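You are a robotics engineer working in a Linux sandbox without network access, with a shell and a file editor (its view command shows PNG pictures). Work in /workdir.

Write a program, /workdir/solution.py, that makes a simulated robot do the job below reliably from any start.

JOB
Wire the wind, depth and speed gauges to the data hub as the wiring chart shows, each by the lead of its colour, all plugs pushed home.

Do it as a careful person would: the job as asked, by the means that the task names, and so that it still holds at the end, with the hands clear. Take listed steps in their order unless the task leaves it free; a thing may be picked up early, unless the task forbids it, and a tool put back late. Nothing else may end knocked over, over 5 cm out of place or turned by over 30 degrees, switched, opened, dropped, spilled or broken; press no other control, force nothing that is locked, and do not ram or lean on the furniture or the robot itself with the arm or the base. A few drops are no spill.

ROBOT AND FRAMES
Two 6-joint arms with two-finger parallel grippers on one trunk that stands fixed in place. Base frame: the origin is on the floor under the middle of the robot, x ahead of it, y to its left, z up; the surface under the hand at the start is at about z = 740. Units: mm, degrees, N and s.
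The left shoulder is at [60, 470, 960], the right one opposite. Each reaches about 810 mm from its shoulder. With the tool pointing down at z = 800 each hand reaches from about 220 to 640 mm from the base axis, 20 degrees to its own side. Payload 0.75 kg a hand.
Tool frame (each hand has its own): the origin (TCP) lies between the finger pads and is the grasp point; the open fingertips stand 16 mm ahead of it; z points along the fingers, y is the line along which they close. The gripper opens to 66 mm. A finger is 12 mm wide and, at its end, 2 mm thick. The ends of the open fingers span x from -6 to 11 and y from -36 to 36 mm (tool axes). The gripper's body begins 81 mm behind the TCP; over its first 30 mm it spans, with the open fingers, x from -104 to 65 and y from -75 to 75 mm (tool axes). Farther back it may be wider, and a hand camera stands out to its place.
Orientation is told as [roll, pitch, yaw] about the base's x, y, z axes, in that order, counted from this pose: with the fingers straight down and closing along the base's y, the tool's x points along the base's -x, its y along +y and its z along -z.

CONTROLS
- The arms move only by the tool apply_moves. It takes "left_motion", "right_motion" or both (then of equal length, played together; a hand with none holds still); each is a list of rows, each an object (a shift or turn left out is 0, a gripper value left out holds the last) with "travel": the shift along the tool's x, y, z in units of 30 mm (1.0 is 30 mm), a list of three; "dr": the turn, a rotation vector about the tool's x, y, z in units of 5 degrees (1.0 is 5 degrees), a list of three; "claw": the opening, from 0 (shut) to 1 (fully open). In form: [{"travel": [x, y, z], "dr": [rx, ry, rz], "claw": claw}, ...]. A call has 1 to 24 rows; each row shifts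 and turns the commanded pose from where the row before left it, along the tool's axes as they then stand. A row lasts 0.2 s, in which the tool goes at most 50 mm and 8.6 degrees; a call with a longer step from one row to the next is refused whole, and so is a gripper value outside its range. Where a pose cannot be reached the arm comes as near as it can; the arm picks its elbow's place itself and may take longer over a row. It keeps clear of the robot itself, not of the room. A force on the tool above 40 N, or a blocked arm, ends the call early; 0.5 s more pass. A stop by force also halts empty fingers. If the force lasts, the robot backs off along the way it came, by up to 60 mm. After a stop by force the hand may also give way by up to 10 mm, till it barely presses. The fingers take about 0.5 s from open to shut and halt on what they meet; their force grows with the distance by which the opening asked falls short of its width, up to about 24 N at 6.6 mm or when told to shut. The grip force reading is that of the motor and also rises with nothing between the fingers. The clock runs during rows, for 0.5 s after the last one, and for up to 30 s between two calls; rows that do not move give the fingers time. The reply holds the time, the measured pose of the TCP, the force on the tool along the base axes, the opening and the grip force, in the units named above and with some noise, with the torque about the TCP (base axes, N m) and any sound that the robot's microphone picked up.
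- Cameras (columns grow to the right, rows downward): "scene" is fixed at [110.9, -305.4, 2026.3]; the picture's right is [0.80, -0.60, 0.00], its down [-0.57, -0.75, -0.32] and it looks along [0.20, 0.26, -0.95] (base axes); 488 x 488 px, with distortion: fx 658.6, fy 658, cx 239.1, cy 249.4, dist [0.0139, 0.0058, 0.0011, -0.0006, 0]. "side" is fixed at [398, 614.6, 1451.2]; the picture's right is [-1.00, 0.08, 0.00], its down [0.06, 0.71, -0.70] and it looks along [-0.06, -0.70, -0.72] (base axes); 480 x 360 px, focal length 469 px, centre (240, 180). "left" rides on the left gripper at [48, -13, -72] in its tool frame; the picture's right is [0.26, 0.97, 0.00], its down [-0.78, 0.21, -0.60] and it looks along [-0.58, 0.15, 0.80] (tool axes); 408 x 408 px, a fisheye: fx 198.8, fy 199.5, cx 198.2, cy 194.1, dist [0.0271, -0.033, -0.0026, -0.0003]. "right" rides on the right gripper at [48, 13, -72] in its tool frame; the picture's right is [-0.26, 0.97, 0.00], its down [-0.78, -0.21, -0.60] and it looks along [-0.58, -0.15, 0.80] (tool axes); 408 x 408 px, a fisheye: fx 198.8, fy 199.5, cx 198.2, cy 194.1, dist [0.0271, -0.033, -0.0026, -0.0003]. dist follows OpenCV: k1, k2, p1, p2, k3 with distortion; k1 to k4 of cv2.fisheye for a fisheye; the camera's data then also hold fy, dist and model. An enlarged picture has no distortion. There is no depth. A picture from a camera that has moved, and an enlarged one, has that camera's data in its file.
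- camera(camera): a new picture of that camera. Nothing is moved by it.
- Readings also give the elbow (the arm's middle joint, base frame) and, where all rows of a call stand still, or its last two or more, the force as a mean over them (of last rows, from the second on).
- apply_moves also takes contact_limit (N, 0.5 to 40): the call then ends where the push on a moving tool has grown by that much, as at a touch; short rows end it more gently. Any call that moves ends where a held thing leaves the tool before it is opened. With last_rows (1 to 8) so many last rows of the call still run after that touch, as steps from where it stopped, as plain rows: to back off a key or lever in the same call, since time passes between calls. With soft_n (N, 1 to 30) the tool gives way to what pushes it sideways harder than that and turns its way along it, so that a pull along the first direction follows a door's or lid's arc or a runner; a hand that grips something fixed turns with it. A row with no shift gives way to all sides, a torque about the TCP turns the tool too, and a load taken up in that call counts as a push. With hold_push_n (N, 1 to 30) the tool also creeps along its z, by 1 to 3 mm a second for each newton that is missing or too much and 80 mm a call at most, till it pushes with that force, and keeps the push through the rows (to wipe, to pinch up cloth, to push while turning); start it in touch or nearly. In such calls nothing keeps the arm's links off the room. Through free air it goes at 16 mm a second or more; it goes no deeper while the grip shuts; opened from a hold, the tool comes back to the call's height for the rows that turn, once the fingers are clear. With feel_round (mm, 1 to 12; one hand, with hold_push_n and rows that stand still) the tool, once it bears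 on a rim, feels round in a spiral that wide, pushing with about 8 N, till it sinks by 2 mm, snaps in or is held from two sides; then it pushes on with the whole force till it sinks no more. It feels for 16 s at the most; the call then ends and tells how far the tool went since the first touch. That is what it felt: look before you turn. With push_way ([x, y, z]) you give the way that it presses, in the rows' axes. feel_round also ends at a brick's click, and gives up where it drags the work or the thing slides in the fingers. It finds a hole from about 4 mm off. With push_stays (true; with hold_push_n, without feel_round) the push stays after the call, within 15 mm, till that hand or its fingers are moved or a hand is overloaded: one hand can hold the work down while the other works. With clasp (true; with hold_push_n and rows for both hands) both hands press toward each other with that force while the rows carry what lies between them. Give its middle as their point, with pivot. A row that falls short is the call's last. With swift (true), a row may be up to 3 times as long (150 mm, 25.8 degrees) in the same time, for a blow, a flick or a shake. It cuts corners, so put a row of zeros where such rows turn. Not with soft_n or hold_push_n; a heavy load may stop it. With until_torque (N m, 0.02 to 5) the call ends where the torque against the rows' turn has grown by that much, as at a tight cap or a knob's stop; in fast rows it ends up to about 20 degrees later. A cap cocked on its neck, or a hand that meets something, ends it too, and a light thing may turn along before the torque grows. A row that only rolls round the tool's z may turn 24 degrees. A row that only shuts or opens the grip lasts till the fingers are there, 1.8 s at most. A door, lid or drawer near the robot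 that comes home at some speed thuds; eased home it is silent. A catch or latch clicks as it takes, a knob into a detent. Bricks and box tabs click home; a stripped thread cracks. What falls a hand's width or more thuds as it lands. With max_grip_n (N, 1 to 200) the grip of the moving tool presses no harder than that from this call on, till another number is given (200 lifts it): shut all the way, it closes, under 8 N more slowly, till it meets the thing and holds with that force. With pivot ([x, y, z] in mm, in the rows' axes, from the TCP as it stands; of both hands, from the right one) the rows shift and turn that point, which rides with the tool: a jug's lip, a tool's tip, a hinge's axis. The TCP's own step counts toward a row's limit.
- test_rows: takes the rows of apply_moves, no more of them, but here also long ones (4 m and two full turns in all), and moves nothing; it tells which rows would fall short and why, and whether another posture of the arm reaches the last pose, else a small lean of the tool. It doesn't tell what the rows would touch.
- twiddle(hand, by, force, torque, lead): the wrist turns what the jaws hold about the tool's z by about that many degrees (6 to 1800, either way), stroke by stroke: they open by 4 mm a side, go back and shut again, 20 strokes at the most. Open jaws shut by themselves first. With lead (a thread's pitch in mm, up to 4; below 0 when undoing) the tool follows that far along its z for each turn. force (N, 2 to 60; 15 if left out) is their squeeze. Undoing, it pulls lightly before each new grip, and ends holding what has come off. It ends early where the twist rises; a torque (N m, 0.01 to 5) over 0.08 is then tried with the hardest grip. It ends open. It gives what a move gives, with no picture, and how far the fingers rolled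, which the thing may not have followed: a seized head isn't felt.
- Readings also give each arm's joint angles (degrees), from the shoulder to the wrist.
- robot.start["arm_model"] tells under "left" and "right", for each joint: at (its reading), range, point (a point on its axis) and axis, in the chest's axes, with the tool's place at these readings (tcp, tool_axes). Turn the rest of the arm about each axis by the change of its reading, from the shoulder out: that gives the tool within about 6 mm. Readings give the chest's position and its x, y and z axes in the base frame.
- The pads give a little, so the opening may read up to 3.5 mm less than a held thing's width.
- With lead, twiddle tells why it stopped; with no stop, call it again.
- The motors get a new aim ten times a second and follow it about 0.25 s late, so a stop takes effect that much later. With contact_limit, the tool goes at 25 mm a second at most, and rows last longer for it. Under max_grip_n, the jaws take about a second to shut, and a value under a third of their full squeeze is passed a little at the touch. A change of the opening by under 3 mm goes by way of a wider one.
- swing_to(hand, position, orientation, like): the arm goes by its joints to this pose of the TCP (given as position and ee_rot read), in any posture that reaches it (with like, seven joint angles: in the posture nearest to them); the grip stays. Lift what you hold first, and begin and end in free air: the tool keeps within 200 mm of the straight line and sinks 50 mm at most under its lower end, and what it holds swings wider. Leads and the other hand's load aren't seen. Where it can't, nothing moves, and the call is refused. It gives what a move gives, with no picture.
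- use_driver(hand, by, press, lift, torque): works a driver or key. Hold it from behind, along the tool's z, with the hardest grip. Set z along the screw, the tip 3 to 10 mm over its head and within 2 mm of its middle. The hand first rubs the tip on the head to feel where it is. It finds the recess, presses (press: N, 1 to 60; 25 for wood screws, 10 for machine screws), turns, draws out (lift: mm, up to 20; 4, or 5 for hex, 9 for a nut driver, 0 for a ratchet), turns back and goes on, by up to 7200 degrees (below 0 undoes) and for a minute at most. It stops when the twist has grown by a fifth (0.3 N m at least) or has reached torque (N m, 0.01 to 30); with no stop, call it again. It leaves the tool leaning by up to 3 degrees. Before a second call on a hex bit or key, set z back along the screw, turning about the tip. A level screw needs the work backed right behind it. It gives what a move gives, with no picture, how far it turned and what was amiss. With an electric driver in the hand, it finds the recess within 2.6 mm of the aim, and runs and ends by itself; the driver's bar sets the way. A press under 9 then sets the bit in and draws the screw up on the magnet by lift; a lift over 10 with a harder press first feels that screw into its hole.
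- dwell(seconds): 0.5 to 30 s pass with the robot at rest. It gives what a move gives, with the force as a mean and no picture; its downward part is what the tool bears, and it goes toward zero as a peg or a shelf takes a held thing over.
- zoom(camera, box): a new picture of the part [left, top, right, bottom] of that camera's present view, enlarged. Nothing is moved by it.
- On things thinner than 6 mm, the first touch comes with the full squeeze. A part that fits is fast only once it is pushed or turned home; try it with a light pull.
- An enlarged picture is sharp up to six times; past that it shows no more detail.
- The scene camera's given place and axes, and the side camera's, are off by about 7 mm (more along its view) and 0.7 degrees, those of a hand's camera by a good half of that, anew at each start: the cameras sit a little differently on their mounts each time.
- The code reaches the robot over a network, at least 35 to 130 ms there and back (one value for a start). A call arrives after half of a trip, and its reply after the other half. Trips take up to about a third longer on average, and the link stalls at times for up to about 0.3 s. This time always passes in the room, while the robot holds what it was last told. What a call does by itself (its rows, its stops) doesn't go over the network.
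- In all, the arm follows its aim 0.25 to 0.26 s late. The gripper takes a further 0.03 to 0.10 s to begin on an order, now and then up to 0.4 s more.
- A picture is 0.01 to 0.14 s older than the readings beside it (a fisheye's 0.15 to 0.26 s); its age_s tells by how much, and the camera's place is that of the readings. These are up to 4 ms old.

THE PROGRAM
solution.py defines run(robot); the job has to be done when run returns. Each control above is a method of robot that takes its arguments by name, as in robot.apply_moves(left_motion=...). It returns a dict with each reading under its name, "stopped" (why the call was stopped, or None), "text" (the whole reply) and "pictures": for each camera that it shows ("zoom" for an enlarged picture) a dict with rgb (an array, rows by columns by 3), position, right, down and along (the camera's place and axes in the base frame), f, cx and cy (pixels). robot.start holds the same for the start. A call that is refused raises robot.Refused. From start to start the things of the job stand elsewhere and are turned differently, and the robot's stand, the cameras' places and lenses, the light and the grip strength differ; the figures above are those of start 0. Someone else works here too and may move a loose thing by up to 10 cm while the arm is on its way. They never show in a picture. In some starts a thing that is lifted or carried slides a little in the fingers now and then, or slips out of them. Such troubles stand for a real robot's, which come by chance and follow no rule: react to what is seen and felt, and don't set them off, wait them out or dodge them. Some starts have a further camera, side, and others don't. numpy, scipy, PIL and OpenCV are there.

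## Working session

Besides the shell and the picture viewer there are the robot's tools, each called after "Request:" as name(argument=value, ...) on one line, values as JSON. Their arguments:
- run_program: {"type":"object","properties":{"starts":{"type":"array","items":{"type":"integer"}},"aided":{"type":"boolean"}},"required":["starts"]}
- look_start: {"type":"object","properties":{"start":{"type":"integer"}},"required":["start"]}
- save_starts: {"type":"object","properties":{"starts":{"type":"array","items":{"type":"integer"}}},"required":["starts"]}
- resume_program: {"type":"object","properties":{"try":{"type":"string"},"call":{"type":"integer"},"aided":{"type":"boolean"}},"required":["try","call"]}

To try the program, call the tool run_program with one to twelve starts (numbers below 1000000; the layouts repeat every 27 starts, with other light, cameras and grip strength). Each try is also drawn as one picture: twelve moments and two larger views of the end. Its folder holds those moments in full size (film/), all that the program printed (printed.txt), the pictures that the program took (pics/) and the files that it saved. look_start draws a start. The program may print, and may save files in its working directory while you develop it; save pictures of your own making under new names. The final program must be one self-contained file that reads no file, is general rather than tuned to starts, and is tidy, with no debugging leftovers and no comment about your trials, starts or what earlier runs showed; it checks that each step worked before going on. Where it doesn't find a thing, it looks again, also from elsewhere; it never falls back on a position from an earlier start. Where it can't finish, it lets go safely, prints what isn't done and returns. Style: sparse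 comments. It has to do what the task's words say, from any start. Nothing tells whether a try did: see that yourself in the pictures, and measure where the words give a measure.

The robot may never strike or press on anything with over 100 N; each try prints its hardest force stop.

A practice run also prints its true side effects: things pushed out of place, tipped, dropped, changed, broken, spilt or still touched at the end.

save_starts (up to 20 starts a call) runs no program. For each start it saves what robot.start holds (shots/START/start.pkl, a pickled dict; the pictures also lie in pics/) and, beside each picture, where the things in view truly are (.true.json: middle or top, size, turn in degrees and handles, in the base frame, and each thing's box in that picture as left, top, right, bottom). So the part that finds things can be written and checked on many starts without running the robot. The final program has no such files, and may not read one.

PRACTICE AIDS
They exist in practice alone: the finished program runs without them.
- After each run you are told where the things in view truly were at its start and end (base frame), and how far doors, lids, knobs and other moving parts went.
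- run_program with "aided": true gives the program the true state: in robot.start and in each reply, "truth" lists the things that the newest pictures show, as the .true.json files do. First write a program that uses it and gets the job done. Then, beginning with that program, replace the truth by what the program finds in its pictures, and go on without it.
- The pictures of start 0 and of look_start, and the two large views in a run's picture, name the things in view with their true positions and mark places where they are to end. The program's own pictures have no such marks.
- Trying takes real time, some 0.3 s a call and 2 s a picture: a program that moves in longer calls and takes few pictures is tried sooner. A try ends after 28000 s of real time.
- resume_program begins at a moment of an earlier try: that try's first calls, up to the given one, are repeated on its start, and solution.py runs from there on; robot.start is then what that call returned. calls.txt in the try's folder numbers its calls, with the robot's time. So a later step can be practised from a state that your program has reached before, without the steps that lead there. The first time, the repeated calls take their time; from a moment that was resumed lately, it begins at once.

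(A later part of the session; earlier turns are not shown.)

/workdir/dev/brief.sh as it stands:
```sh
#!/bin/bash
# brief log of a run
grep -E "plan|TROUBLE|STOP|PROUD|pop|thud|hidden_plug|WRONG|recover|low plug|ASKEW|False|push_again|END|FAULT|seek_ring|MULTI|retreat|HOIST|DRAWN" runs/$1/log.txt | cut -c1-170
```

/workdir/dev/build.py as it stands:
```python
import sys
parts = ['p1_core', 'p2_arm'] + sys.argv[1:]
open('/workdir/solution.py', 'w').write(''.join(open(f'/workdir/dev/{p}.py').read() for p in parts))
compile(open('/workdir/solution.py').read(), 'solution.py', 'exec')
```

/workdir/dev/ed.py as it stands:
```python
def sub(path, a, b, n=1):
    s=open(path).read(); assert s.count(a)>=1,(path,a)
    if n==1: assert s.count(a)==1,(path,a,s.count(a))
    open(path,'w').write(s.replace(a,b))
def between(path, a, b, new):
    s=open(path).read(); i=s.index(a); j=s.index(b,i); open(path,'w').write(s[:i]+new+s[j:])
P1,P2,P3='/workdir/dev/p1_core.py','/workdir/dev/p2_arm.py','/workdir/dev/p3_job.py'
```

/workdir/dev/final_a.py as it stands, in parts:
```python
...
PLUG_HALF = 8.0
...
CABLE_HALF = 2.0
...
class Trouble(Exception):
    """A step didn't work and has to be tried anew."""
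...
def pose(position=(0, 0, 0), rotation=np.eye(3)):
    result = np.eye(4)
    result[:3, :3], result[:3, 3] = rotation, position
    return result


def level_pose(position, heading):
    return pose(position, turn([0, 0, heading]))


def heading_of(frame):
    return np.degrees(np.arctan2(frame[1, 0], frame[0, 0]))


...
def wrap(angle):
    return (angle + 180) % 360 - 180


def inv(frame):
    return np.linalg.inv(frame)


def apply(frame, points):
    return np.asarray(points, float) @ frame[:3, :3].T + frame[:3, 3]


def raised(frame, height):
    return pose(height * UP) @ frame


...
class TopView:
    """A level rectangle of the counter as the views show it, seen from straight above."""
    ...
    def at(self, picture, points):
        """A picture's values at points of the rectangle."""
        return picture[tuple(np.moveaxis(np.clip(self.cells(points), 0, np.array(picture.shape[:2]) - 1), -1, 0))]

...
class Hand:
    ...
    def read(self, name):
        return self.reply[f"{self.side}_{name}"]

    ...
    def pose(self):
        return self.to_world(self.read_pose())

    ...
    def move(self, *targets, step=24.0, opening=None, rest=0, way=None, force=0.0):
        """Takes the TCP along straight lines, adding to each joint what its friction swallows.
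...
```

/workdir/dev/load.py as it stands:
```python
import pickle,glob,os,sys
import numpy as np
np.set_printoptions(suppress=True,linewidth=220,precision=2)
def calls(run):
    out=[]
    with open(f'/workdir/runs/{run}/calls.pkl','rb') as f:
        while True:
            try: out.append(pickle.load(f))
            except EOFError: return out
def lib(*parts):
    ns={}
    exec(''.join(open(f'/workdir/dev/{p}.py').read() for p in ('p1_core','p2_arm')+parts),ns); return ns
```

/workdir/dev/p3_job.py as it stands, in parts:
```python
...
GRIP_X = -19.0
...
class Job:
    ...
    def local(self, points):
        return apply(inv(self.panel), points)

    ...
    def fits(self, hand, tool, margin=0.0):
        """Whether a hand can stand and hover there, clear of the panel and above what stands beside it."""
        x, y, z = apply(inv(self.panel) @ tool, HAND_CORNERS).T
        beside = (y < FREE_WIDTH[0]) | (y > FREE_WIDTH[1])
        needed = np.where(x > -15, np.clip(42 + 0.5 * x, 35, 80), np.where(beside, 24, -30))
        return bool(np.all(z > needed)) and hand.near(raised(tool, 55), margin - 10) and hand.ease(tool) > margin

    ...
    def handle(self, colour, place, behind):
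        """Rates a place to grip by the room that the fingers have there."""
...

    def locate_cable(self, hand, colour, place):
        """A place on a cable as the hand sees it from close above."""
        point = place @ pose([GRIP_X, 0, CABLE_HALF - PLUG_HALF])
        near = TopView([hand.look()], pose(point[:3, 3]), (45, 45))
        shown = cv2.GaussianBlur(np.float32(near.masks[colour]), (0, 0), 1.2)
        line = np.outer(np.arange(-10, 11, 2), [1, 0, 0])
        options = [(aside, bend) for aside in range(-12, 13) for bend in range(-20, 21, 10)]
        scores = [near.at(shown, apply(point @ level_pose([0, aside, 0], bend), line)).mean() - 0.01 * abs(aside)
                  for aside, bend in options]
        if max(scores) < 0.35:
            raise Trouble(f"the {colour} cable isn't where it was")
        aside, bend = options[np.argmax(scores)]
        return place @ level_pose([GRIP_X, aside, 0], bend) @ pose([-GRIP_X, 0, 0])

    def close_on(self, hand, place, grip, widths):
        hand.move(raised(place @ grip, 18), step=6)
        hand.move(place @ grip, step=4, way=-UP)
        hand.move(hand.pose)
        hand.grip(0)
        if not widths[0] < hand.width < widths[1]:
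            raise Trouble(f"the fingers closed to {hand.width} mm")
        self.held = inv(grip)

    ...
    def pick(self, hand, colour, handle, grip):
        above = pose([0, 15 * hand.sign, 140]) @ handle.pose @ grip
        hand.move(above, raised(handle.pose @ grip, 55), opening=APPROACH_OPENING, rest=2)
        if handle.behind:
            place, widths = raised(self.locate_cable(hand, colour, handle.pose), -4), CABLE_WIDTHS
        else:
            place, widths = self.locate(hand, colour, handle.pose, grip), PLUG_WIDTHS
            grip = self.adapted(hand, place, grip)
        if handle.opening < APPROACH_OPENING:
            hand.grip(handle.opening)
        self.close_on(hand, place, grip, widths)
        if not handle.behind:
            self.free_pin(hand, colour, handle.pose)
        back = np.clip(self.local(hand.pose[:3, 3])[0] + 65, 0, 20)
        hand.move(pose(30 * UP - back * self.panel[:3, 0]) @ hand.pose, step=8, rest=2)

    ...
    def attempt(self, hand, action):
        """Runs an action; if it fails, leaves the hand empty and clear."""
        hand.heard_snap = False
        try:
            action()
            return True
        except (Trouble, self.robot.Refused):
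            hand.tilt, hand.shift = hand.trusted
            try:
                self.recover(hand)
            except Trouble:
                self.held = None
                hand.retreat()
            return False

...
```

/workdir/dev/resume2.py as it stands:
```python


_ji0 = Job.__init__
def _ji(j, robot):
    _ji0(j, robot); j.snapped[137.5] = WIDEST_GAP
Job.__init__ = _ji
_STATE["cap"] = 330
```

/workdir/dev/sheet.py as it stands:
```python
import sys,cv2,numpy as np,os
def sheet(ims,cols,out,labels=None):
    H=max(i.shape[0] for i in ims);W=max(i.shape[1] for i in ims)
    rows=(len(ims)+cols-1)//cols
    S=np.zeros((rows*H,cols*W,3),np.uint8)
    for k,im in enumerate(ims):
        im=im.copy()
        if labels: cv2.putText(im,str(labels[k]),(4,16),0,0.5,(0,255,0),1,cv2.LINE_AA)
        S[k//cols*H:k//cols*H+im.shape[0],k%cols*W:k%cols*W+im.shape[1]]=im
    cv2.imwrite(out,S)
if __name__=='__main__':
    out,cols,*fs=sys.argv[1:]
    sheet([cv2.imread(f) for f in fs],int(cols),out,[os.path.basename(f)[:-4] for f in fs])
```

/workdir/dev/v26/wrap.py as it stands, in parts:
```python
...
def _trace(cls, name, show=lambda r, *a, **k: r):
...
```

View /workdir/tmp/lc.png

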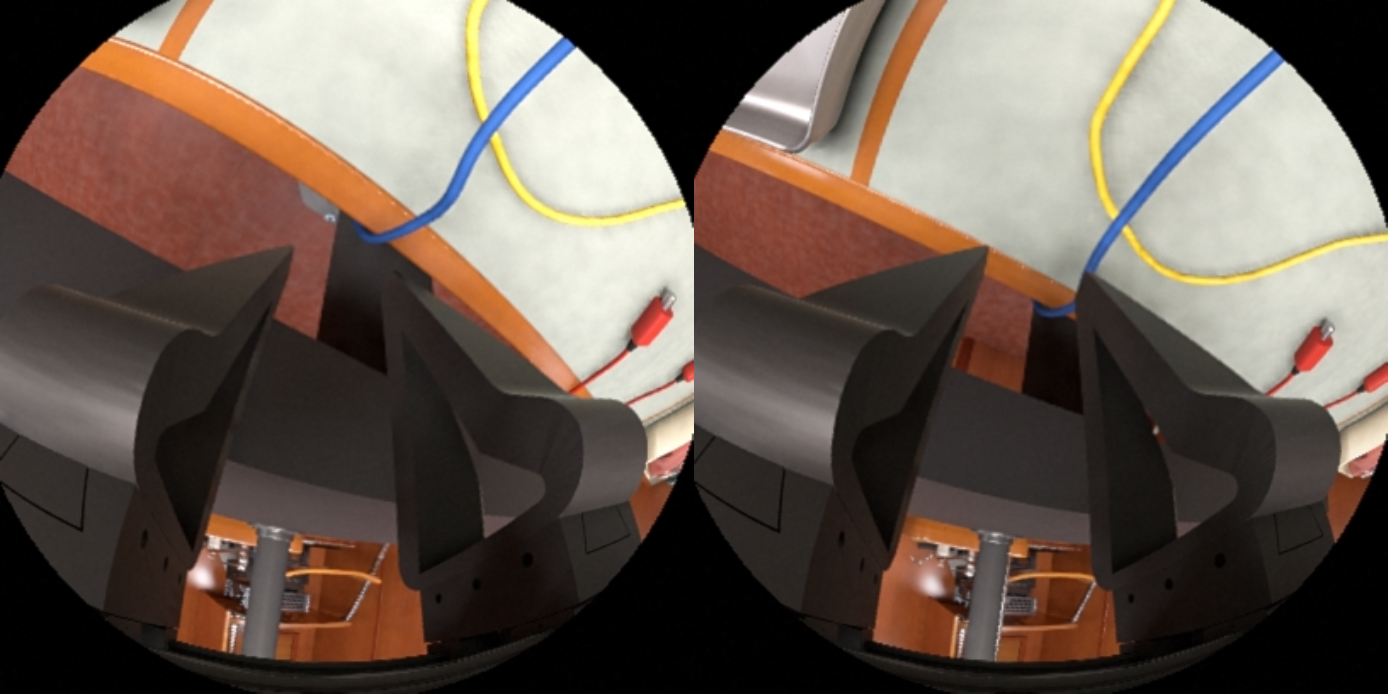

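```bash
cd /workdir && python3 - <<'E'
import sys; sys.path.insert(0,'dev')
from ed import *
sub(P3,"for aside in range(-12, 13) for bend","for aside in range(-25, 26) for bend")
sub(P3,"""        except (Trouble, self.robot.Refused):
            hand.tilt""","""        except (Trouble, self.robot.Refused) as trouble:
            print(f"Setback: {trouble}.")
            hand.tilt""")
E
cat >> dev/wrap2.py <<'E'
_trace(Job, 'locate_cable', lambda r, j, h, c, p: f"CABLE seen {apply(inv(p), apply(r, [GRIP_X, 0, 0])) - [GRIP_X, 0, 0]} {wrap(heading_of(r) - heading_of(p)):.0f}")
E
sed -i 's/= 330/= 420/' dev/resume2.py; python3 dev/build.py p3_job wrap wrap2 resume2 resume; grep -n "" runs/041_start1012/calls.txt | sed -n '505,512p'
```

```text
505:505 686.4 s zoom
506:506 686.5 s zoom
507:507 690.7 s apply_moves
508:508 705.1 s apply_moves
509:509 709.1 s apply_moves
510:510 709.2 s camera
511:511 710.1 s apply_moves
512:512 710.9 s apply_moves
```

Request:
resume_program(try="041_start1012", call=507)

```text
start 1012: the program ran to its end; ended at 1313 s after 463 calls; force stops 0; side effects: none; picture: runs/042_start1012/film.png
truly, at the start (base frame, mm): yellow lead middle [341.0, 165.0, 743.0]; yellow plug middle [407.0, 268.0, 748.0], turned -56.0 degrees; yellow plug middle [461.0, 189.0, 748.0], turned -56.0 degrees; red lead middle [322.0, 49.0, 744.0]; red plug middle [422.0, 117.0, 748.0], turned -77.0 degrees; red plug middle [444.0, 28.0, 748.0], turned -79.0 degrees; blue lead middle [357.0, -2.0, 743.0]; blue plug middle [474.0, -37.0, 748.0], turned -129.0 degrees; blue plug middle [414.0, -112.0, 748.0], turned -126.0 degrees; scrap tray middle [320.0, 385.0, 752.0], turned -90.0 degrees; red t-shirt middle [365.0, -359.0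, 767.0], its own corners (two of the hem, then the upper outer ends) [[393.0, -372.0, 746.0], [404.0, -349.0, 746.0], [354.0, -267.0, 745.0], [458.0, -435.0, 745.0]], the middle of its top edge [351.0, -403.0, 745.0], 25% lying open; new filter element middle [500.0, 378.0, 776.0], turned -90.0 degrees; washing basket middle [488.0, -348.0, 765.0], turned -90.0 degrees; yellow t-shirt middle [593.0, -342.0, 778.0], its own corners (two of the hem, then the upper outer ends) [[610.0, -320.0, 745.0], [602.0, -371.0, 746.0], [630.0, -424.0, 745.0], [543.0, -294.0, 745.0]], the middle of its top edge [596.0, -371.0, 811.0], 18% lying open; wiring chart middle [724.0, 93.0, 873.0], turned -93.0 degrees
truly, at the end (base frame, mm): yellow lead middle [343.0, 183.0, 743.0]; yellow plug middle [457.0, 282.0, 748.0], turned -67.0 degrees; yellow plug middle [436.0, 71.0, 748.0], turned -119.0 degrees; red lead middle [228.0, -66.0, 742.0]; red plug middle [310.0, 39.0, 748.0], turned -52.0 degrees; red plug middle [355.0, -94.0, 748.0], turned -86.0 degrees; blue lead middle [313.0, 217.0, 755.0]; blue plug middle [202.0, 204.0, 629.0], turned 8.0 degrees; blue plug middle [508.0, 240.0, 782.0], turned 67.0 degrees; tee bolt middle [419.0, 607.0, 807.0], turned -140.0 degrees; clogged filter element middle [305.0, 585.0, 776.0], turned -90.0 degrees; red t-shirt middle [365.0, -359.0, 767.0], its own corners (two of the hem, then the upper outer ends) [[393.0, -372.0, 746.0], [404.0, -349.0, 746.0], [354.0, -267.0, 745.0], [458.0, -435.0, 745.0]], the middle of its top edge [351.0, -403.0, 745.0], 25% lying open; scrap tray middle [320.0, 385.0, 752.0], turned -90.0 degrees; new filter element middle [500.0, 378.0, 776.0], turned -90.0 degrees; washing basket middle [488.0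, -348.0, 765.0], turned -90.0 degrees; yellow t-shirt middle [593.0, -342.0, 778.0], its own corners (two of the hem, then the upper outer ends) [[610.0, -320.0, 745.0], [602.0, -371.0, 746.0], [630.0, -424.0, 745.0], [543.0, -294.0, 745.0]], the middle of its top edge [596.0, -371.0, 811.0], 18% lying open
arm model given True
Setback: the blue cable isn't where it was.
Setback: the blue cable isn't where it was.
Setback: the blue cable isn't where it was.
Setback: the blue cable isn't where it was.
Setback: the blue cable isn't where it was.
Setback: the blue cable isn't where it was.
Setback: the blue cable isn't where it was.
Gave up: dev cap on calls.
Not done: the yellow lead isn't home in its gauge.
Not done: the red lead isn't home in its gauge.
Not done: the yellow lead isn't home in the hub.
Not done: the blue lead isn't home in the hub.
Not done: the red lead isn't home in the hub.
calls 458 troubles 21
```

```bash
cd /workdir && cat dev/replay.py; bash dev/brief.sh 042_start1012 | grep plan
```

```text
"""python3 dev/replay.py RUN : runs solution.py against the recorded replies of a run (in tmp/rp)."""
import sys,os,pickle,shutil
sys.path.insert(0,'/workdir/dev')
from load import calls
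import numpy as np
run=sys.argv[1]; C=calls(run); n=run.split('start')[1]
def flat(kw):
    out=[]
    for k in sorted(kw):
        v=kw[k]
        if k.endswith('motion'): out+= [x for r in v for x in r.get('travel',[])+r.get('dr',[])]
        elif k=='box': out+=v
    return np.array(out,float)
class R:
    class Refused(Exception): pass
    def __init__(s):
        p=f'/workdir/runs/{run}/start.pkl'
        s.start=pickle.load(open(p if os.path.exists(p) else f'/workdir/shots/{n}/start.pkl','rb')); s.k=0
    def __getattr__(s,name):
        def call(**kw):
            for k in range(s.k,len(C)):
                nm,k2,r=C[k]
                if nm==name and sorted(k2)==sorted(kw) and k2.get('camera')==kw.get('camera'):
                    a,b=flat(kw),flat(k2)
                    if a.shape==b.shape and (not len(a) or np.abs(a-b).max()<(3 if name=='zoom' else 0.1)):
                        s.k=k+1; return r
            print('replay ends at',s.k,name); sys.exit()
        return call
d=f'/workdir/tmp/rp/{run}'; shutil.rmtree(d,ignore_errors=True); os.makedirs(d); os.chdir(d)
ns={'__name__':'sol'}; exec(open('/workdir/solution.py').read(),ns); ns['run'](R())
[ 80  782] plan blue (-331,83 h-156) -> 0.0: left pitch 15 CABLE41 cost 35 open 16 RELAY to (-149,79 h179)
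[134  858] plan blue (-331,83 h-156) -> 0.0: left pitch 15 CABLE91 cost 41 open 16 RELAY to (-99,78 h179)
[188  934] plan blue (-331,83 h-156) -> 0.0: left pitch 0 CABLE201 cost 54 open 16 RELAY to (-72,181 h-159)
[242 1012] plan NONE blue (-331,83 h-156) -> 0.0 False 70
[242 1012] plan blue (-331,83 h-156) -> 0.0: left pitch 15 CABLE41 cost 35 open 16 RELAY to (-149,79 h179)
[296 1086] plan NONE blue (-331,83 h-156) -> 0.0 False 70
[296 1086] plan blue (-331,83 h-156) -> 0.0: left pitch 15 CABLE41 cost 35 open 16 RELAY to (-149,79 h179)
[350 1160] plan NONE blue (-331,83 h-156) -> 0.0 False 70
[350 1160] plan blue (-331,83 h-156) -> 0.0: left pitch 15 CABLE91 cost 41 open 16 RELAY to (-99,78 h179)
[404 1235] plan NONE blue (-331,83 h-156) -> 0.0 False 70
[404 1235] plan blue (-331,83 h-156) -> 0.0: left pitch 15 CABLE91 cost 41 open 16 RELAY to (-99,78 h179)
```

```bash
cd /workdir && cat > tmp/lcw.py <<'E'

_lc0 = Job.locate_cable
_IM = []
def _lc(j, hand, colour, place):
    look = hand.look; v = look(); hand.look = lambda: v
    point = place @ pose([GRIP_X, 0, CABLE_HALF - PLUG_HALF])
    near = TopView([v], pose(point[:3, 3]), (45, 45))
    print('point', j.local(point[:3, 3]), 'eye', j.local(v.eye), 'tcp', j.local(hand.pose[:3, 3]), 'white', near.whites, 'mask', near.masks[colour].sum())
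    im = np.uint8(np.clip(near.rgb[..., ::-1] * 150, 0, 255)); m = im.copy(); m[near.masks[colour]] = (0, 255, 0)
    _IM.append(cv2.resize(np.vstack([im[::-1, ::-1], m[::-1, ::-1]]), None, fx=4, fy=4)); cv2.imwrite('/workdir/tmp/lc.png', np.hstack(_IM))
    if len(_IM) == 3: raise SystemExit
    try: return _lc0(j, hand, colour, place)
    finally: del hand.look
Job.locate_cable = _lc
E
cp tmp/lcw.py dev/lcw.py; sed -i 's/^_ji0/_ji0/' dev/resume2.py; python3 dev/build.py p3_job wrap wrap2 resume2 lcw && python3 dev/replay.py 042_start1012 2>&1 | tail
```

```text
point [-291.8   99.4  -40. ] eye [-242.9  138.2   87.1] tcp [-289.2  104.9   29.6] white [array([211. , 207.8, 213.1])] mask 242
Setback: the blue cable isn't where it was.
point [-246.   119.2  -40. ] eye [-192.5  152.3   87. ] tcp [-241.7  124.    29.5] white [array([208. , 204.8, 209.9])] mask 259
Setback: the blue cable isn't where it was.
point [-137.4  133.3  -40. ] eye [-101.4  149.5  102. ] tcp [-140.3  138.4   32.2] white [array([207.5, 203.8, 207.8])] mask 245
calls 191 troubles 6
```

View /workdir/tmp/lc.png

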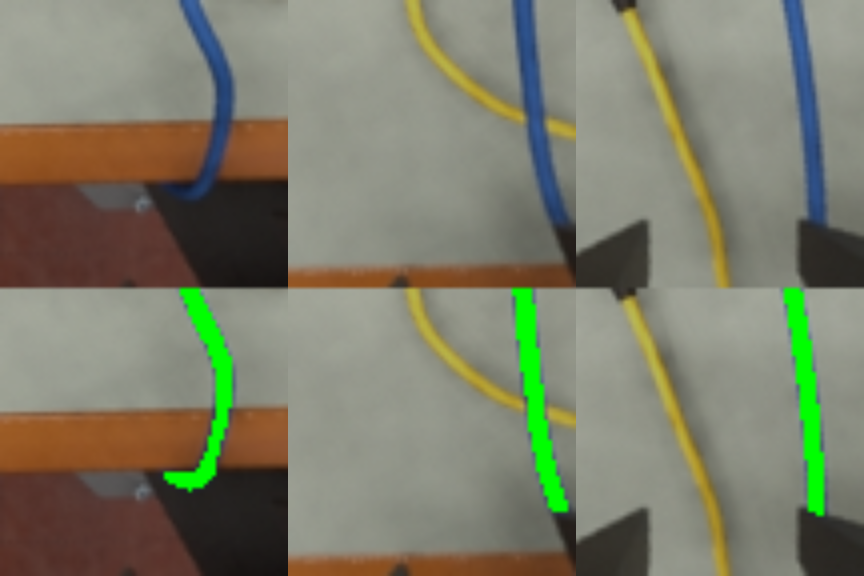

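```bash
cd /workdir && echo "cable plans: $(cat runs/03[0-69]_*/log.txt | grep -c 'plan.*CABLE')  flips: $(cat runs/03[0-69]_*/log.txt | grep -c 'plan.*flip')"; cat runs/03[0-69]_*/log.txt | grep "pick TROUBLE" | sed 's/^\[[^]]*\] //; s/[0-9.]* mm//; s/\(red\|blue\|yellow\)/X/' | cut -c1-70 | sort | uniq -c; for f in runs/03[0-69]_*/log.txt; do grep -A4 'plan.*CABLE' $f | grep -E "plan|pick" | head -2 | tr '\n' ' ' | sed 's/\[[^]]*\]//g' | cut -c1-150; echo; done | grep . | head -40
```

```text
cable plans: 78  flips: 9
      6 pick TROUBLE the X cable isn't where it was
      7 pick TROUBLE the X plug has moved out of reach
     39 pick TROUBLE the X plug isn't clearly to be seen
      5 pick TROUBLE the X plug isn't where it was
     19 pick TROUBLE the fingers closed to 
      1 pick TROUBLE the left hand was stopped: stopped in row 1 (left hand): 
      2 pick TROUBLE the left hand was stopped: stopped in row 6 (left hand): 
      1 pick TROUBLE the right hand fell short
      1 pick TROUBLE the right hand was stopped: stopped in row 3 (right hand)
      1 pick TROUBLE the right hand was stopped: stopped in row 4 (right hand)
      3 pick TROUBLE the right hand was stopped: stopped in row 5 (right hand)
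      2 pick TROUBLE the right hand was stopped: stopped in row 6 (right hand)
      1 pick TROUBLE the way is out of the right arm's reach
 plan red (-72,-255 h-30) -> -237.5: right pitch 15 CABLE41 cost 35 open 16 RELAY to (-161,-178 h-41)  pick TROUBLE the right hand was stopped: stoppe
 plan yellow (-92,-158 h-15) -> -137.5: right pitch 15 CABLE41 cost 35 open 16 RELAY to (-249,-101 h-20)  pick TROUBLE the yellow cable isn't where it
 plan blue (-187,-117 h-84) -> 0.0: left pitch 15 CABLE41 cost 35 open 16 RELAY to (-204,46 h-84)  pick width 1.6 
 plan blue (-200,-139 h45) -> 137.5: right pitch 0 ASIDE CABLE41 cost 35 open 16 RELAY to (-258,-257 h64)  pick width 2.0 
 plan yellow (-117,-139 h-48) -> -137.5: left pitch 15 CABLE41 cost 35 open 16 RELAY to (-176,-2 h-67)  pick width 2.2 
 plan red (-60,-250 h-38) -> -237.5: right pitch 15 CABLE41 cost 35 open 16 RELAY to (-153,-180 h-37)  pick TROUBLE the red cable isn't where it was 
 plan yellow (-75,-126 h-60) -> -137.5: left pitch 15 CABLE41 cost 35 open 16 RELAY to (-212,-14 h-40)  pick TROUBLE the fingers closed to 0.0 mm 
 plan blue (-94,-8 h-12) -> 0.0: left pitch 15 CABLE41 cost 35 open 16 RELAY to (-159,116 h-62)  pick width 2.0 
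 plan blue (-195,15 h45) -> 137.5: right pitch 15 ASIDE CABLE41 cost 35 open 16 RELAY to (-259,-106 h62)  pick width 2.2 
 plan blue (-64,-266 h8) -> 0.0: right pitch 15 CABLE41 cost 35 open 16 RELAY to (-181,-264 h-1)  pick width 2.3 
 plan blue (-202,-82 h45) -> 137.5: right pitch 0 ASIDE CABLE51 cost 36 open 16 RELAY to (-257,-238 h70)  pick TROUBLE the fingers closed to 0.0 mm 
 plan blue (-88,2 h-6) -> 0.0: left pitch 15 CABLE41 cost 35 open 16 RELAY to (-163,114 h-57)  pick width 2.1 
 plan yellow (-49,-102 h-60) -> -137.5: right pitch 15 CABLE51 cost 42 open 11 RELAY to (-170,-124 h10)  pick TROUBLE the yellow cable isn't where it 
 plan blue (-164,-114 h60) -> 137.5: right pitch 0 ASIDE CABLE51 cost 36 open 16 RELAY to (-263,-228 h49)  pick width 2.2 
 plan blue (-191,-104 h45) -> 137.5: right pitch 0 ASIDE CABLE41 cost 35 open 16 RELAY to (-260,-226 h60)  pick width 1.7 
 plan blue (-96,-5 h-11) -> 0.0: left pitch 15 CABLE41 cost 35 open 16 RELAY to (-159,117 h-62)  pick width 1.8 
 plan blue (-194,-127 h-90) -> 0.0: left pitch 15 CABLE41 cost 35 open 16 RELAY to (-219,-15 h-78)  pick width 2.1 
 plan blue (-62,-291 h22) -> 0.0: right pitch 0 CABLE41 cost 35 open 16 RELAY to (-168,-250 h-21)  pick width 2.4 
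 plan blue (-117,-22 h-23) -> 0.0: left pitch 15 CABLE51 cost 36 open 16 RELAY to (-155,99 h-72)  pick width 1.6 
 plan blue (-231,91 h73) -> 137.5: right pitch 15 CABLE41 cost 35 open 16 RELAY to (-229,-21 h92)  pick width 2.0 
 plan blue (-194,15 h38) -> 137.5: left pitch 15 ASIDE CABLE41 cost 35 open 16 RELAY to (-263,-89 h57)  pick width 3.0 
 plan blue (-126,-19 h-29) -> 0.0: left pitch 15 CABLE41 cost 35 open 16 RELAY to (-163,89 h-70)  pick width 1.7 
 plan blue (-189,-155 h-68) -> 0.0: left pitch 15 ASIDE CABLE51 cost 36 open 16 RELAY to (-252,-24 h-64)  pick width 2.7 
 plan blue (-256,37 h90) -> 137.5: right pitch 15 CABLE41 cost 35 open 16 RELAY to (-200,-61 h119)  pick width 2.4 
 plan blue (-112,-109 h-45) -> 0.0: left pitch 15 CABLE61 cost 37 open 16 RELAY to (-108,36 h-92)  pick width 2.1 
 plan blue (-178,-89 h7) -> 137.5: right pitch 15 ASIDE CABLE41 cost 35 open 16 RELAY to (-260,-12 h-43)  pick width 2.3 
 plan blue (-156,-40 h37) -> 137.5: right pitch 15 ASIDE CABLE41 cost 35 open 16 RELAY to (-253,-109 h35)  pick width 1.8 
 plan blue (-175,7 h45) -> 137.5: right pitch 15 ASIDE CABLE51 cost 36 open 16 RELAY to (-260,-112 h55)  pick width 2.3 
 plan blue (-195,-141 h15) -> 137.5: left pitch 15 ASIDE CABLE41 cost 35 open 16 RELAY to (-283,-75 h-37)  pick width 1.7 
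 plan blue (-199,15 h46) -> 137.5: left pitch 15 ASIDE CABLE41 cost 35 open 16 RELAY to (-261,-90 h60)  pick width 2.8 
 plan yellow (-166,-216 h-82) -> -137.5: left pitch 0 CABLE81 cost 40 open 16 RELAY to (-290,0 h-60)  pick width 2.0 
 plan blue (-62,-291 h22) -> 0.0: right pitch 0 CABLE41 cost 35 open 16 RELAY to (-168,-250 h-22)  pick width 2.4 
 plan blue (-68,-269 h-0) -> 0.0: right pitch 15 CABLE41 cost 35 open 16 RELAY to (-181,-263 h-3)  pick width 2.0 
 plan blue (-111,-109 h-44) -> 0.0: left pitch 15 CABLE61 cost 37 open 16 RELAY to (-109,36 h-90)  pick width 1.8 
 plan blue (-102,-107 h-45) -> 0.0: left pitch 15 CABLE61 cost 37 open 16 RELAY to (-133,35 h-78)  pick width 1.7 
 plan blue (-186,-89 h7) -> 137.5: right pitch 15 ASIDE CABLE41 cost 35 open 16 RELAY to (-257,-9 h-48)  pick width 2.4 
```

```bash
cd /workdir && python3 - <<'E'
import sys; sys.path.insert(0,'dev')
from ed import *
s=open(P3).read()
a=s.index("    def locate_cable("); b=s.index("    def close_on(")
s=s[:a]+'''    def locate_cable(self, hand, colour, place, grip):
        """A place on a cable as the hand sees it from above, and once more from close above."""
        line = np.outer(np.arange(-10, 11, 2), [1, 0, 0])
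        for reach in (36, 15):
            point = place @ pose([GRIP_X, 0, CABLE_HALF - PLUG_HALF])
            near = TopView([hand.look()], pose(point[:3, 3]), (50, 50))
            shown = np.minimum(cv2.GaussianBlur(np.float32(near.masks[colour]), (0, 0), 1.2), 0.85)
            options = list(product(range(-reach, reach + 1), range(-20, 21, 10)))
            scores = [near.at(shown, apply(point @ level_pose([0, aside, 0], bend), line)).mean() - 0.01 * abs(aside)
                      for aside, bend in options]
            aside, bend = options[np.argmax(scores)]
            place = place @ level_pose([GRIP_X, aside, 0], bend) @ pose([-GRIP_X, 0, 0])
            if max(scores) < 0.35 or not self.fits(hand, place @ grip, -4):
                raise Trouble(f"the {colour} cable isn't where it was")
            hand.move(raised(place @ grip, 25), step=10, rest=2)
        return place

'''+s[b:]
s=s.replace("self.locate_cable(hand, colour, handle.pose)","self.locate_cable(hand, colour, handle.pose, grip)")
open(P3,'w').write(s)
E
sed -i "s/lambda r, j, h, c, p: f\"CABLE seen/lambda r, j, h, c, p, g: f\"CABLE seen/" dev/wrap2.py; sed -i 's/= 420/= 560/' dev/resume2.py; awk 'length>120' dev/p3_job.py; python3 dev/build.py p3_job wrap wrap2 resume2 resume
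```

```text
(no output)
```

Request:
resume_program(try="041_start1012", call=507)

```text
start 1012: the program crashed; ended at 801 s after 91 calls; force stops 0; side effects: none; picture: runs/043_start1012/film.png
truly, at the start (base frame, mm): yellow lead middle [341.0, 165.0, 743.0]; yellow plug middle [407.0, 268.0, 748.0], turned -56.0 degrees; yellow plug middle [461.0, 189.0, 748.0], turned -56.0 degrees; red lead middle [322.0, 49.0, 744.0]; red plug middle [422.0, 117.0, 748.0], turned -77.0 degrees; red plug middle [444.0, 28.0, 748.0], turned -79.0 degrees; blue lead middle [357.0, -2.0, 743.0]; blue plug middle [474.0, -37.0, 748.0], turned -129.0 degrees; blue plug middle [414.0, -112.0, 748.0], turned -126.0 degrees; scrap tray middle [320.0, 385.0, 752.0], turned -90.0 degrees; red t-shirt middle [365.0, -359.0, 767.0], its own corners (two of the hem, then the upper outer ends) [[393.0, -372.0, 746.0], [404.0, -349.0, 746.0], [354.0, -267.0, 745.0], [458.0, -435.0, 745.0]], the middle of its top edge [351.0, -403.0, 745.0], 25% lying open; new filter element middle [500.0, 378.0, 776.0], turned -90.0 degrees; washing basket middle [488.0, -348.0, 765.0], turned -90.0 degrees; yellow t-shirt middle [593.0, -342.0, 778.0], its own corners (two of the hem, then the upper outer ends) [[610.0, -320.0, 745.0], [602.0, -371.0, 746.0], [630.0, -424.0, 745.0], [543.0, -294.0, 745.0]], the middle of its top edge [596.0, -371.0, 811.0], 18% lying open; wiring chart middle [724.0, 93.0, 873.0], turned -93.0 degrees
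truly, at the end (base frame, mm): yellow lead middle [343.0, 183.0, 743.0]; yellow plug middle [457.0, 282.0, 748.0], turned -67.0 degrees; yellow plug middle [436.0, 71.0, 748.0], turned -119.0 degrees; red lead middle [228.0, -66.0, 742.0]; red plug middle [310.0, 39.0, 748.0], turned -52.0 degrees; red plug middle [355.0, -94.0, 748.0], turned -86.0 degrees; blue lead middle [312.0, 217.0, 755.0]; blue plug middle [201.0, 201.0, 629.0], turned 9.0 degrees; blue plug middle [508.0, 240.0, 782.0], turned 69.0 degrees; scrap tray middle [320.0, 385.0, 752.0], turned -90.0 degrees; red t-shirt middle [365.0, -359.0, 767.0], its own corners (two of the hem, then the upper outer ends) [[393.0, -372.0, 746.0], [404.0, -349.0, 746.0], [354.0, -267.0, 745.0], [458.0, -435.0, 745.0]], the middle of its top edge [351.0, -403.0, 745.0], 25% lying open; new filter element middle [500.0, 378.0, 776.0], turned -90.0 degrees; washing basket middle [488.0, -348.0, 765.0], turned -90.0 degrees; yellow t-shirt middle [593.0, -342.0, 778.0], its own corners (two of the hem, then the upper outer ends) [[610.0, -320.0, 745.0], [602.0, -371.0, 746.0], [630.0, -424.0, 745.0], [543.0, -294.0, 745.0]], the middle of its top edge [596.0, -371.0, 811.0], 18% lying open; clogged filter element middle [305.0, 585.0, 776.0], turned -90.0 degrees; tee bolt middle [419.0, 607.0, 807.0], turned -140.0 degrees
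arm model given True
calls 86 troubles 0
Traceback (most recent call last):
  File "solution.py", line 1812, in run
    _run1(r)
    ~~~~~^^^
  File "solution.py", line 1769, in run
    try: _run0(robot)
         ~~~~~^^^^^^^
  File "solution.py", line 1604, in run
    job.work()
    ~~~~~~~~^^
  File "solution.py", line 1596, in work
    self.step()
    ~~~~~~~~~^^
  File "solution.py", line 1787, in _st
    return _st0(j)
  File "solution.py", line 1547, in step
    if not self.attempt(hand, lambda: self.pick(hand, colour, handle, grip)):
           ~~~~~~~~~~~~^^^^^^^^^^^^^^^^^^^^^^^^^^^^^^^^^^^^^^^^^^^^^^^^^^^^^
  File "solution.py", line 1566, in attempt
    action()
    ~~~~~~^^
  File "solution.py", line 1547, in <lambda>
    if not self.attempt(hand, lambda: self.pick(hand, colour, handle, grip)):
                                      ~~~~~~~~~^^^^^^^^^^^^^^^^^^^^^^^^^^^^
  File "solution.py", line 1660, in g
    try: r = f(*a, **k)
             ~^^^^^^^^^
  File "solution.py", line 1390, in pick
    place, widths = raised(self.locate_cable(hand, colour, handle.pose, grip), -4), CABLE_WIDTHS
                           ~~~~~~~~~~~~~~~~~^^^^^^^^^^^^^^^^^^^^^^^^^^^^^^^^^
  File "solution.py", line 1660, in g
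    try: r = f(*a, **k)
             ~^^^^^^^^^
  File "solution.py", line 1663, in g
    say(name, show(r, *a, **k))
              ~~~~^^^^^^^^^^^^
TypeError: <lambda>() takes 5 positional arguments but 6 were given
```

```bash
cd /workdir && grep -n "locate_cable" dev/wrap*.py | cut -c1-150; n=$(grep -n "locate_cable" dev/wrap2.py | head -1 | cut -d: -f1); sed -i "${n}d" dev/wrap2.py; grep -c locate_cable dev/wrap2.py; python3 dev/build.py p3_job wrap wrap2 resume2 resume
```

```text
dev/wrap2.py:72:_trace(Job, 'locate_cable', lambda r, j, h, c, p: f"{middle_of(r) - middle_of(p)} {wrap(heading_of(r) - heading_of(p)):.0f}")
dev/wrap2.py:123:_trace(Job, 'locate_cable', lambda r, j, h, c, p, g: f"CABLE seen {apply(inv(p), apply(r, [GRIP_X, 0, 0])) - [GRIP_X, 0, 0]} {wrap(he
1
```

Request:
resume_program(try="041_start1012", call=507)

```text
start 1012: the program ran to its end; ended at 1481 s after 529 calls; force stops 0; side effects: none; picture: runs/044_start1012/film.png
truly, at the start (base frame, mm): yellow lead middle [341.0, 165.0, 743.0]; yellow plug middle [407.0, 268.0, 748.0], turned -56.0 degrees; yellow plug middle [461.0, 189.0, 748.0], turned -56.0 degrees; red lead middle [322.0, 49.0, 744.0]; red plug middle [422.0, 117.0, 748.0], turned -77.0 degrees; red plug middle [444.0, 28.0, 748.0], turned -79.0 degrees; blue lead middle [357.0, -2.0, 743.0]; blue plug middle [474.0, -37.0, 748.0], turned -129.0 degrees; blue plug middle [414.0, -112.0, 748.0], turned -126.0 degrees; scrap tray middle [320.0, 385.0, 752.0], turned -90.0 degrees; red t-shirt middle [365.0, -359.0, 767.0], its own corners (two of the hem, then the upper outer ends) [[393.0, -372.0, 746.0], [404.0, -349.0, 746.0], [354.0, -267.0, 745.0], [458.0, -435.0, 745.0]], the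 middle of its top edge [351.0, -403.0, 745.0], 25% lying open; new filter element middle [500.0, 378.0, 776.0], turned -90.0 degrees; washing basket middle [488.0, -348.0, 765.0], turned -90.0 degrees; yellow t-shirt middle [593.0, -342.0, 778.0], its own corners (two of the hem, then the upper outer ends) [[610.0, -320.0, 745.0], [602.0, -371.0, 746.0], [630.0, -424.0, 745.0], [543.0, -294.0, 745.0]], the middle of its top edge [596.0, -371.0, 811.0], 18% lying open; wiring chart middle [724.0, 93.0, 873.0], turned -93.0 degrees
truly, at the end (base frame, mm): yellow lead middle [403.0, 57.0, 762.0]; yellow plug middle [506.0, 156.0, 780.0], turned -87.0 degrees; yellow plug middle [508.0, -35.0, 782.0], turned -90.0 degrees; red lead middle [403.0, -43.0, 761.0]; red plug middle [507.0, 47.0, 782.0], turned -90.0 degrees; red plug middle [508.0, -135.0, 781.0], turned -89.0 degrees; blue lead middle [487.0, 151.0, 767.0]; blue plug middle [508.0, 102.0, 781.0], turned -94.0 degrees; blue plug middle [508.0, 239.0, 781.0], turned 160.0 degrees; tee bolt middle [419.0, 607.0, 807.0], turned -140.0 degrees; clogged filter element middle [305.0, 585.0, 776.0], turned -90.0 degrees; red t-shirt middle [365.0, -359.0, 767.0], its own corners (two of the hem, then the upper outer ends) [[393.0, -372.0, 746.0], [404.0, -349.0, 746.0], [354.0, -267.0, 745.0], [458.0, -435.0, 745.0]], the middle of its top edge [351.0, -403.0, 745.0], 25% lying open; scrap tray middle [320.0, 385.0, 752.0], turned -90.0 degrees; new filter element middle [500.0, 378.0, 776.0], turned -90.0 degrees; washing basket middle [488.0, -348.0, 765.0], turned -90.0 degrees; yellow t-shirt middle [593.0, -342.0, 778.0], its own corners (two of the hem, then the upper outer ends) [[610.0, -320.0, 745.0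], [602.0, -371.0, 746.0], [630.0, -424.0, 745.0], [543.0, -294.0, 745.0]], the middle of its top edge [596.0, -371.0, 811.0], 18% lying open
arm model given True
Setback: the blue cable isn't where it was.
Setback: the fingers closed to 0.0 mm.
Setback: the yellow plug doesn't go home.
calls 524 troubles 4
```

```bash
cd /workdir && grep -E "plan|TROUBLE|STOP|PROUD|hidden_plug|CABLE seen|snap|push_again|END|pick|enter" runs/044_start1012/log.txt | cut -c1-150; grep take_stock runs/044_start1012/log.txt | tail -4 | cut -c1-200; python3 dev/sheet.py tmp/s44.png 3 $(grep -E " plan " runs/044_start1012/log.txt | sed 's/^\[ *\([0-9]*\) .*/\1/' | uniq | awk '{printf "runs/044_start1012/dbg/top%03d.png\n",$1}' | tail -n +3 | head -8) $(ls runs/044_start1012/dbg/top*.png | tail -1)
```

```text
[ 80  780] hidden_plug blue ['(-331,83 h-156)']
[ 80  780] plan blue (-331,83 h-156) -> 0.0: left pitch 15 CABLE41 cost 35 open 16 RELAY to (-149,79 h179)
[ 85  801] locate_cable TROUBLE the blue cable isn't where it was
[ 85  801] pick TROUBLE the blue cable isn't where it was
[136  859] hidden_plug blue ['(-331,83 h-156)']
[136  859] plan blue (-331,83 h-156) -> 0.0: left pitch 15 CABLE81 cost 40 open 16 RELAY to (-109,78 h179)
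[142  881] locate_cable CABLE seen [-5.1 21.9  0. ] -10
[147  886] pick TROUBLE the fingers closed to 0.0 mm
[198  943] hidden_plug blue ['(-331,83 h-156)']
[198  943] plan blue (-331,83 h-156) -> 0.0: left pitch 20 flip CABLE141 cost 47 open 16 RELAY to (-69,77 h179)
[203  958] locate_cable CABLE seen [0. 5. 0.] 0
[209  966] pick width 2.8
[217  979] plan blue (-265,98 h143) -> 0.0: left pitch 0 flip CABLE41 cost 35 open 16 RELAY to (-229,-35 h105)
[222  991] locate_cable CABLE seen [-0.  5.  0.] 0
[228  999] pick width 2.5
[236 1012] plan blue (-261,-4 h143) -> 0.0: left pitch 0 flip RELAY to (-110,-100 h-90)
[245 1031] pick width 14.9
[255 1051] plan blue (-134,-104 h-135) -> 0.0: left pitch 16 roll 0
[267 1075] pick width 17.1
[279 1096] enter True [0. 0.] [ 2.4 -0.3 -1. ]
[282 1102]    SOUND heard: snap
[289 1112] plan yellow (-24,194 h38) -> 55.0: left pitch 25 roll 0
[298 1128] pick width 14.9
[314 1150] enter False [0. 0.] [-1.6 -1.1 -5. ]
[322 1162] enter False [0. 0.] [-2.4 -5.5 -3.8]
[330 1173] enter False [ 0.  -1.3] [ 0.6 -3.9 -4.1]
[338 1185] enter False [0.  1.3] [ 0.6 -4.9 -0.1]
[346 1197] enter True [1.3 0. ] [ 2.3  0.4 -0.2]
[361 1222] enter True [-1.3  0. ] [ 2.5 -0.8 -1.6]
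[369 1238] plug_in TROUBLE the yellow plug doesn't go home
[376 1250] plan yellow (-95,56 h0) -> 55.0: left pitch 25 roll 0
[385 1266] pick width 15.2
[393 1277] enter True [0. 0.] [ 3.8  0.1 -0.5]
[399 1287]    SOUND heard: snap
[406 1297] take_stock r:(-217,-65 h38)(-172,-196 h8) y:(-56,-76 h-15) gaps {137.5: 0.5, 55.0: 3.5, 0.0: 0.7} z1735 0 PROUD
[426 1327] push_again 
[429 1331] plan yellow (-56,-76 h-15) -> -137.5: left pitch 25 roll -20
[439 1349] pick width 14.9
[447 1360] enter True [0. 0.] [ 3.  -0.6 -1.5]
[453 1372]    SOUND heard: snap
[461 1383] plan red (-217,-65 h38) -> -55.0: left pitch 25 roll 0
[471 1400] pick width 14.9
[480 1412] enter True [0. 0.] [ 2.4 -0.3  0.3]
[483 1419]    SOUND heard: snap
[490 1429] plan red (-160,-202 h-52) -> -237.5: right pitch 25 roll 0
[499 1444] pick width 14.9
[514 1465] enter True [0. 0.] [ 3.7  0.4 -1. ]
[517 1472]    SOUND heard: snap
[524 1481] END
[429 1331] take_stock r:(-217,-65 h38)(-172,-196 h8) y:(-56,-76 h-15) gaps {137.5: 0.5, 55.0: 0.6, 0.0: 0.8} z1735 0
[461 1383] take_stock r:(-217,-65 h38)(-172,-196 h8) gaps {137.5: 0.5, -137.5: 0.3, 55.0: 3.6, 0.0: 0.7} z1735 0
[490 1429] take_stock r:(-160,-202 h-52) gaps {137.5: 0.5, -137.5: 0.3, 55.0: 3.6, 0.0: 0.7, -55.0: 1.1} z1735 0
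[524 1481] take_stock  gaps {137.5: 0.5, -137.5: 0.3, -237.5: 0.5, 55.0: 3.7, 0.0: 0.7, -55.0: 1.1} z1735 0
```

View /workdir/tmp/s44.png

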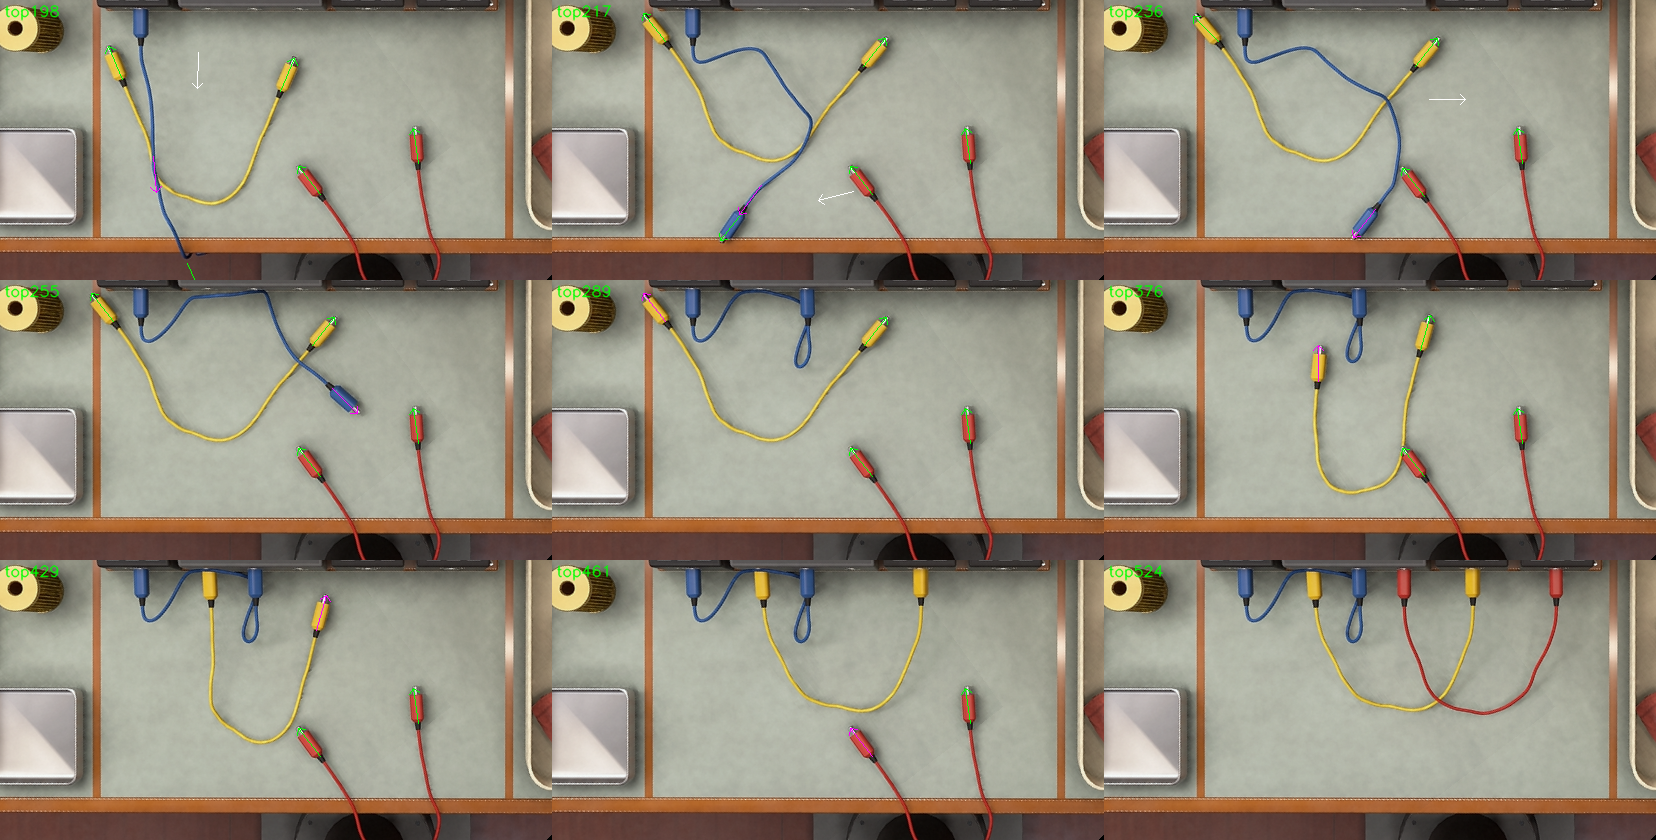

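```bash
cd /workdir && mkdir -p dev/v36 && cp dev/p1_core.py dev/p2_arm.py dev/p3_job.py dev/v36/ && python3 dev/build.py p3_job && cp solution.py dev/final_b.py && diff dev/final_a.py solution.py | head -60; awk 'length>120' solution.py
```

```text
1353,1357c1353,1354
<     def locate_cable(self, hand, colour, place):
<         """A place on a cable as the hand sees it from close above."""
<         point = place @ pose([GRIP_X, 0, CABLE_HALF - PLUG_HALF])
<         near = TopView([hand.look()], pose(point[:3, 3]), (45, 45))
<         shown = cv2.GaussianBlur(np.float32(near.masks[colour]), (0, 0), 1.2)
---
>     def locate_cable(self, hand, colour, place, grip):
>         """A place on a cable as the hand sees it from above, and once more from close above."""
1359,1365c1356,1368
<         options = [(aside, bend) for aside in range(-12, 13) for bend in range(-20, 21, 10)]
<         scores = [near.at(shown, apply(point @ level_pose([0, aside, 0], bend), line)).mean() - 0.01 * abs(aside)
<                   for aside, bend in options]
<         if max(scores) < 0.35:
<             raise Trouble(f"the {colour} cable isn't where it was")
<         aside, bend = options[np.argmax(scores)]
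<         return place @ level_pose([GRIP_X, aside, 0], bend) @ pose([-GRIP_X, 0, 0])
---
>         for reach in (36, 15):
>             point = place @ pose([GRIP_X, 0, CABLE_HALF - PLUG_HALF])
>             near = TopView([hand.look()], pose(point[:3, 3]), (50, 50))
>             shown = np.minimum(cv2.GaussianBlur(np.float32(near.masks[colour]), (0, 0), 1.2), 0.85)
>             options = list(product(range(-reach, reach + 1), range(-20, 21, 10)))
>             scores = [near.at(shown, apply(point @ level_pose([0, aside, 0], bend), line)).mean() - 0.01 * abs(aside)
>                       for aside, bend in options]
>             aside, bend = options[np.argmax(scores)]
>             place = place @ level_pose([GRIP_X, aside, 0], bend) @ pose([-GRIP_X, 0, 0])
>             if max(scores) < 0.35 or not self.fits(hand, place @ grip, -4):
>                 raise Trouble(f"the {colour} cable isn't where it was")
>             hand.move(raised(place @ grip, 25), step=10, rest=2)
>         return place
1387c1390
<             place, widths = raised(self.locate_cable(hand, colour, handle.pose), -4), CABLE_WIDTHS
---
>             place, widths = raised(self.locate_cable(hand, colour, handle.pose, grip), -4), CABLE_WIDTHS
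1565c1568,1569
<         except (Trouble, self.robot.Refused):
---
>         except (Trouble, self.robot.Refused) as trouble:
>             print(f"Setback: {trouble}.")
```

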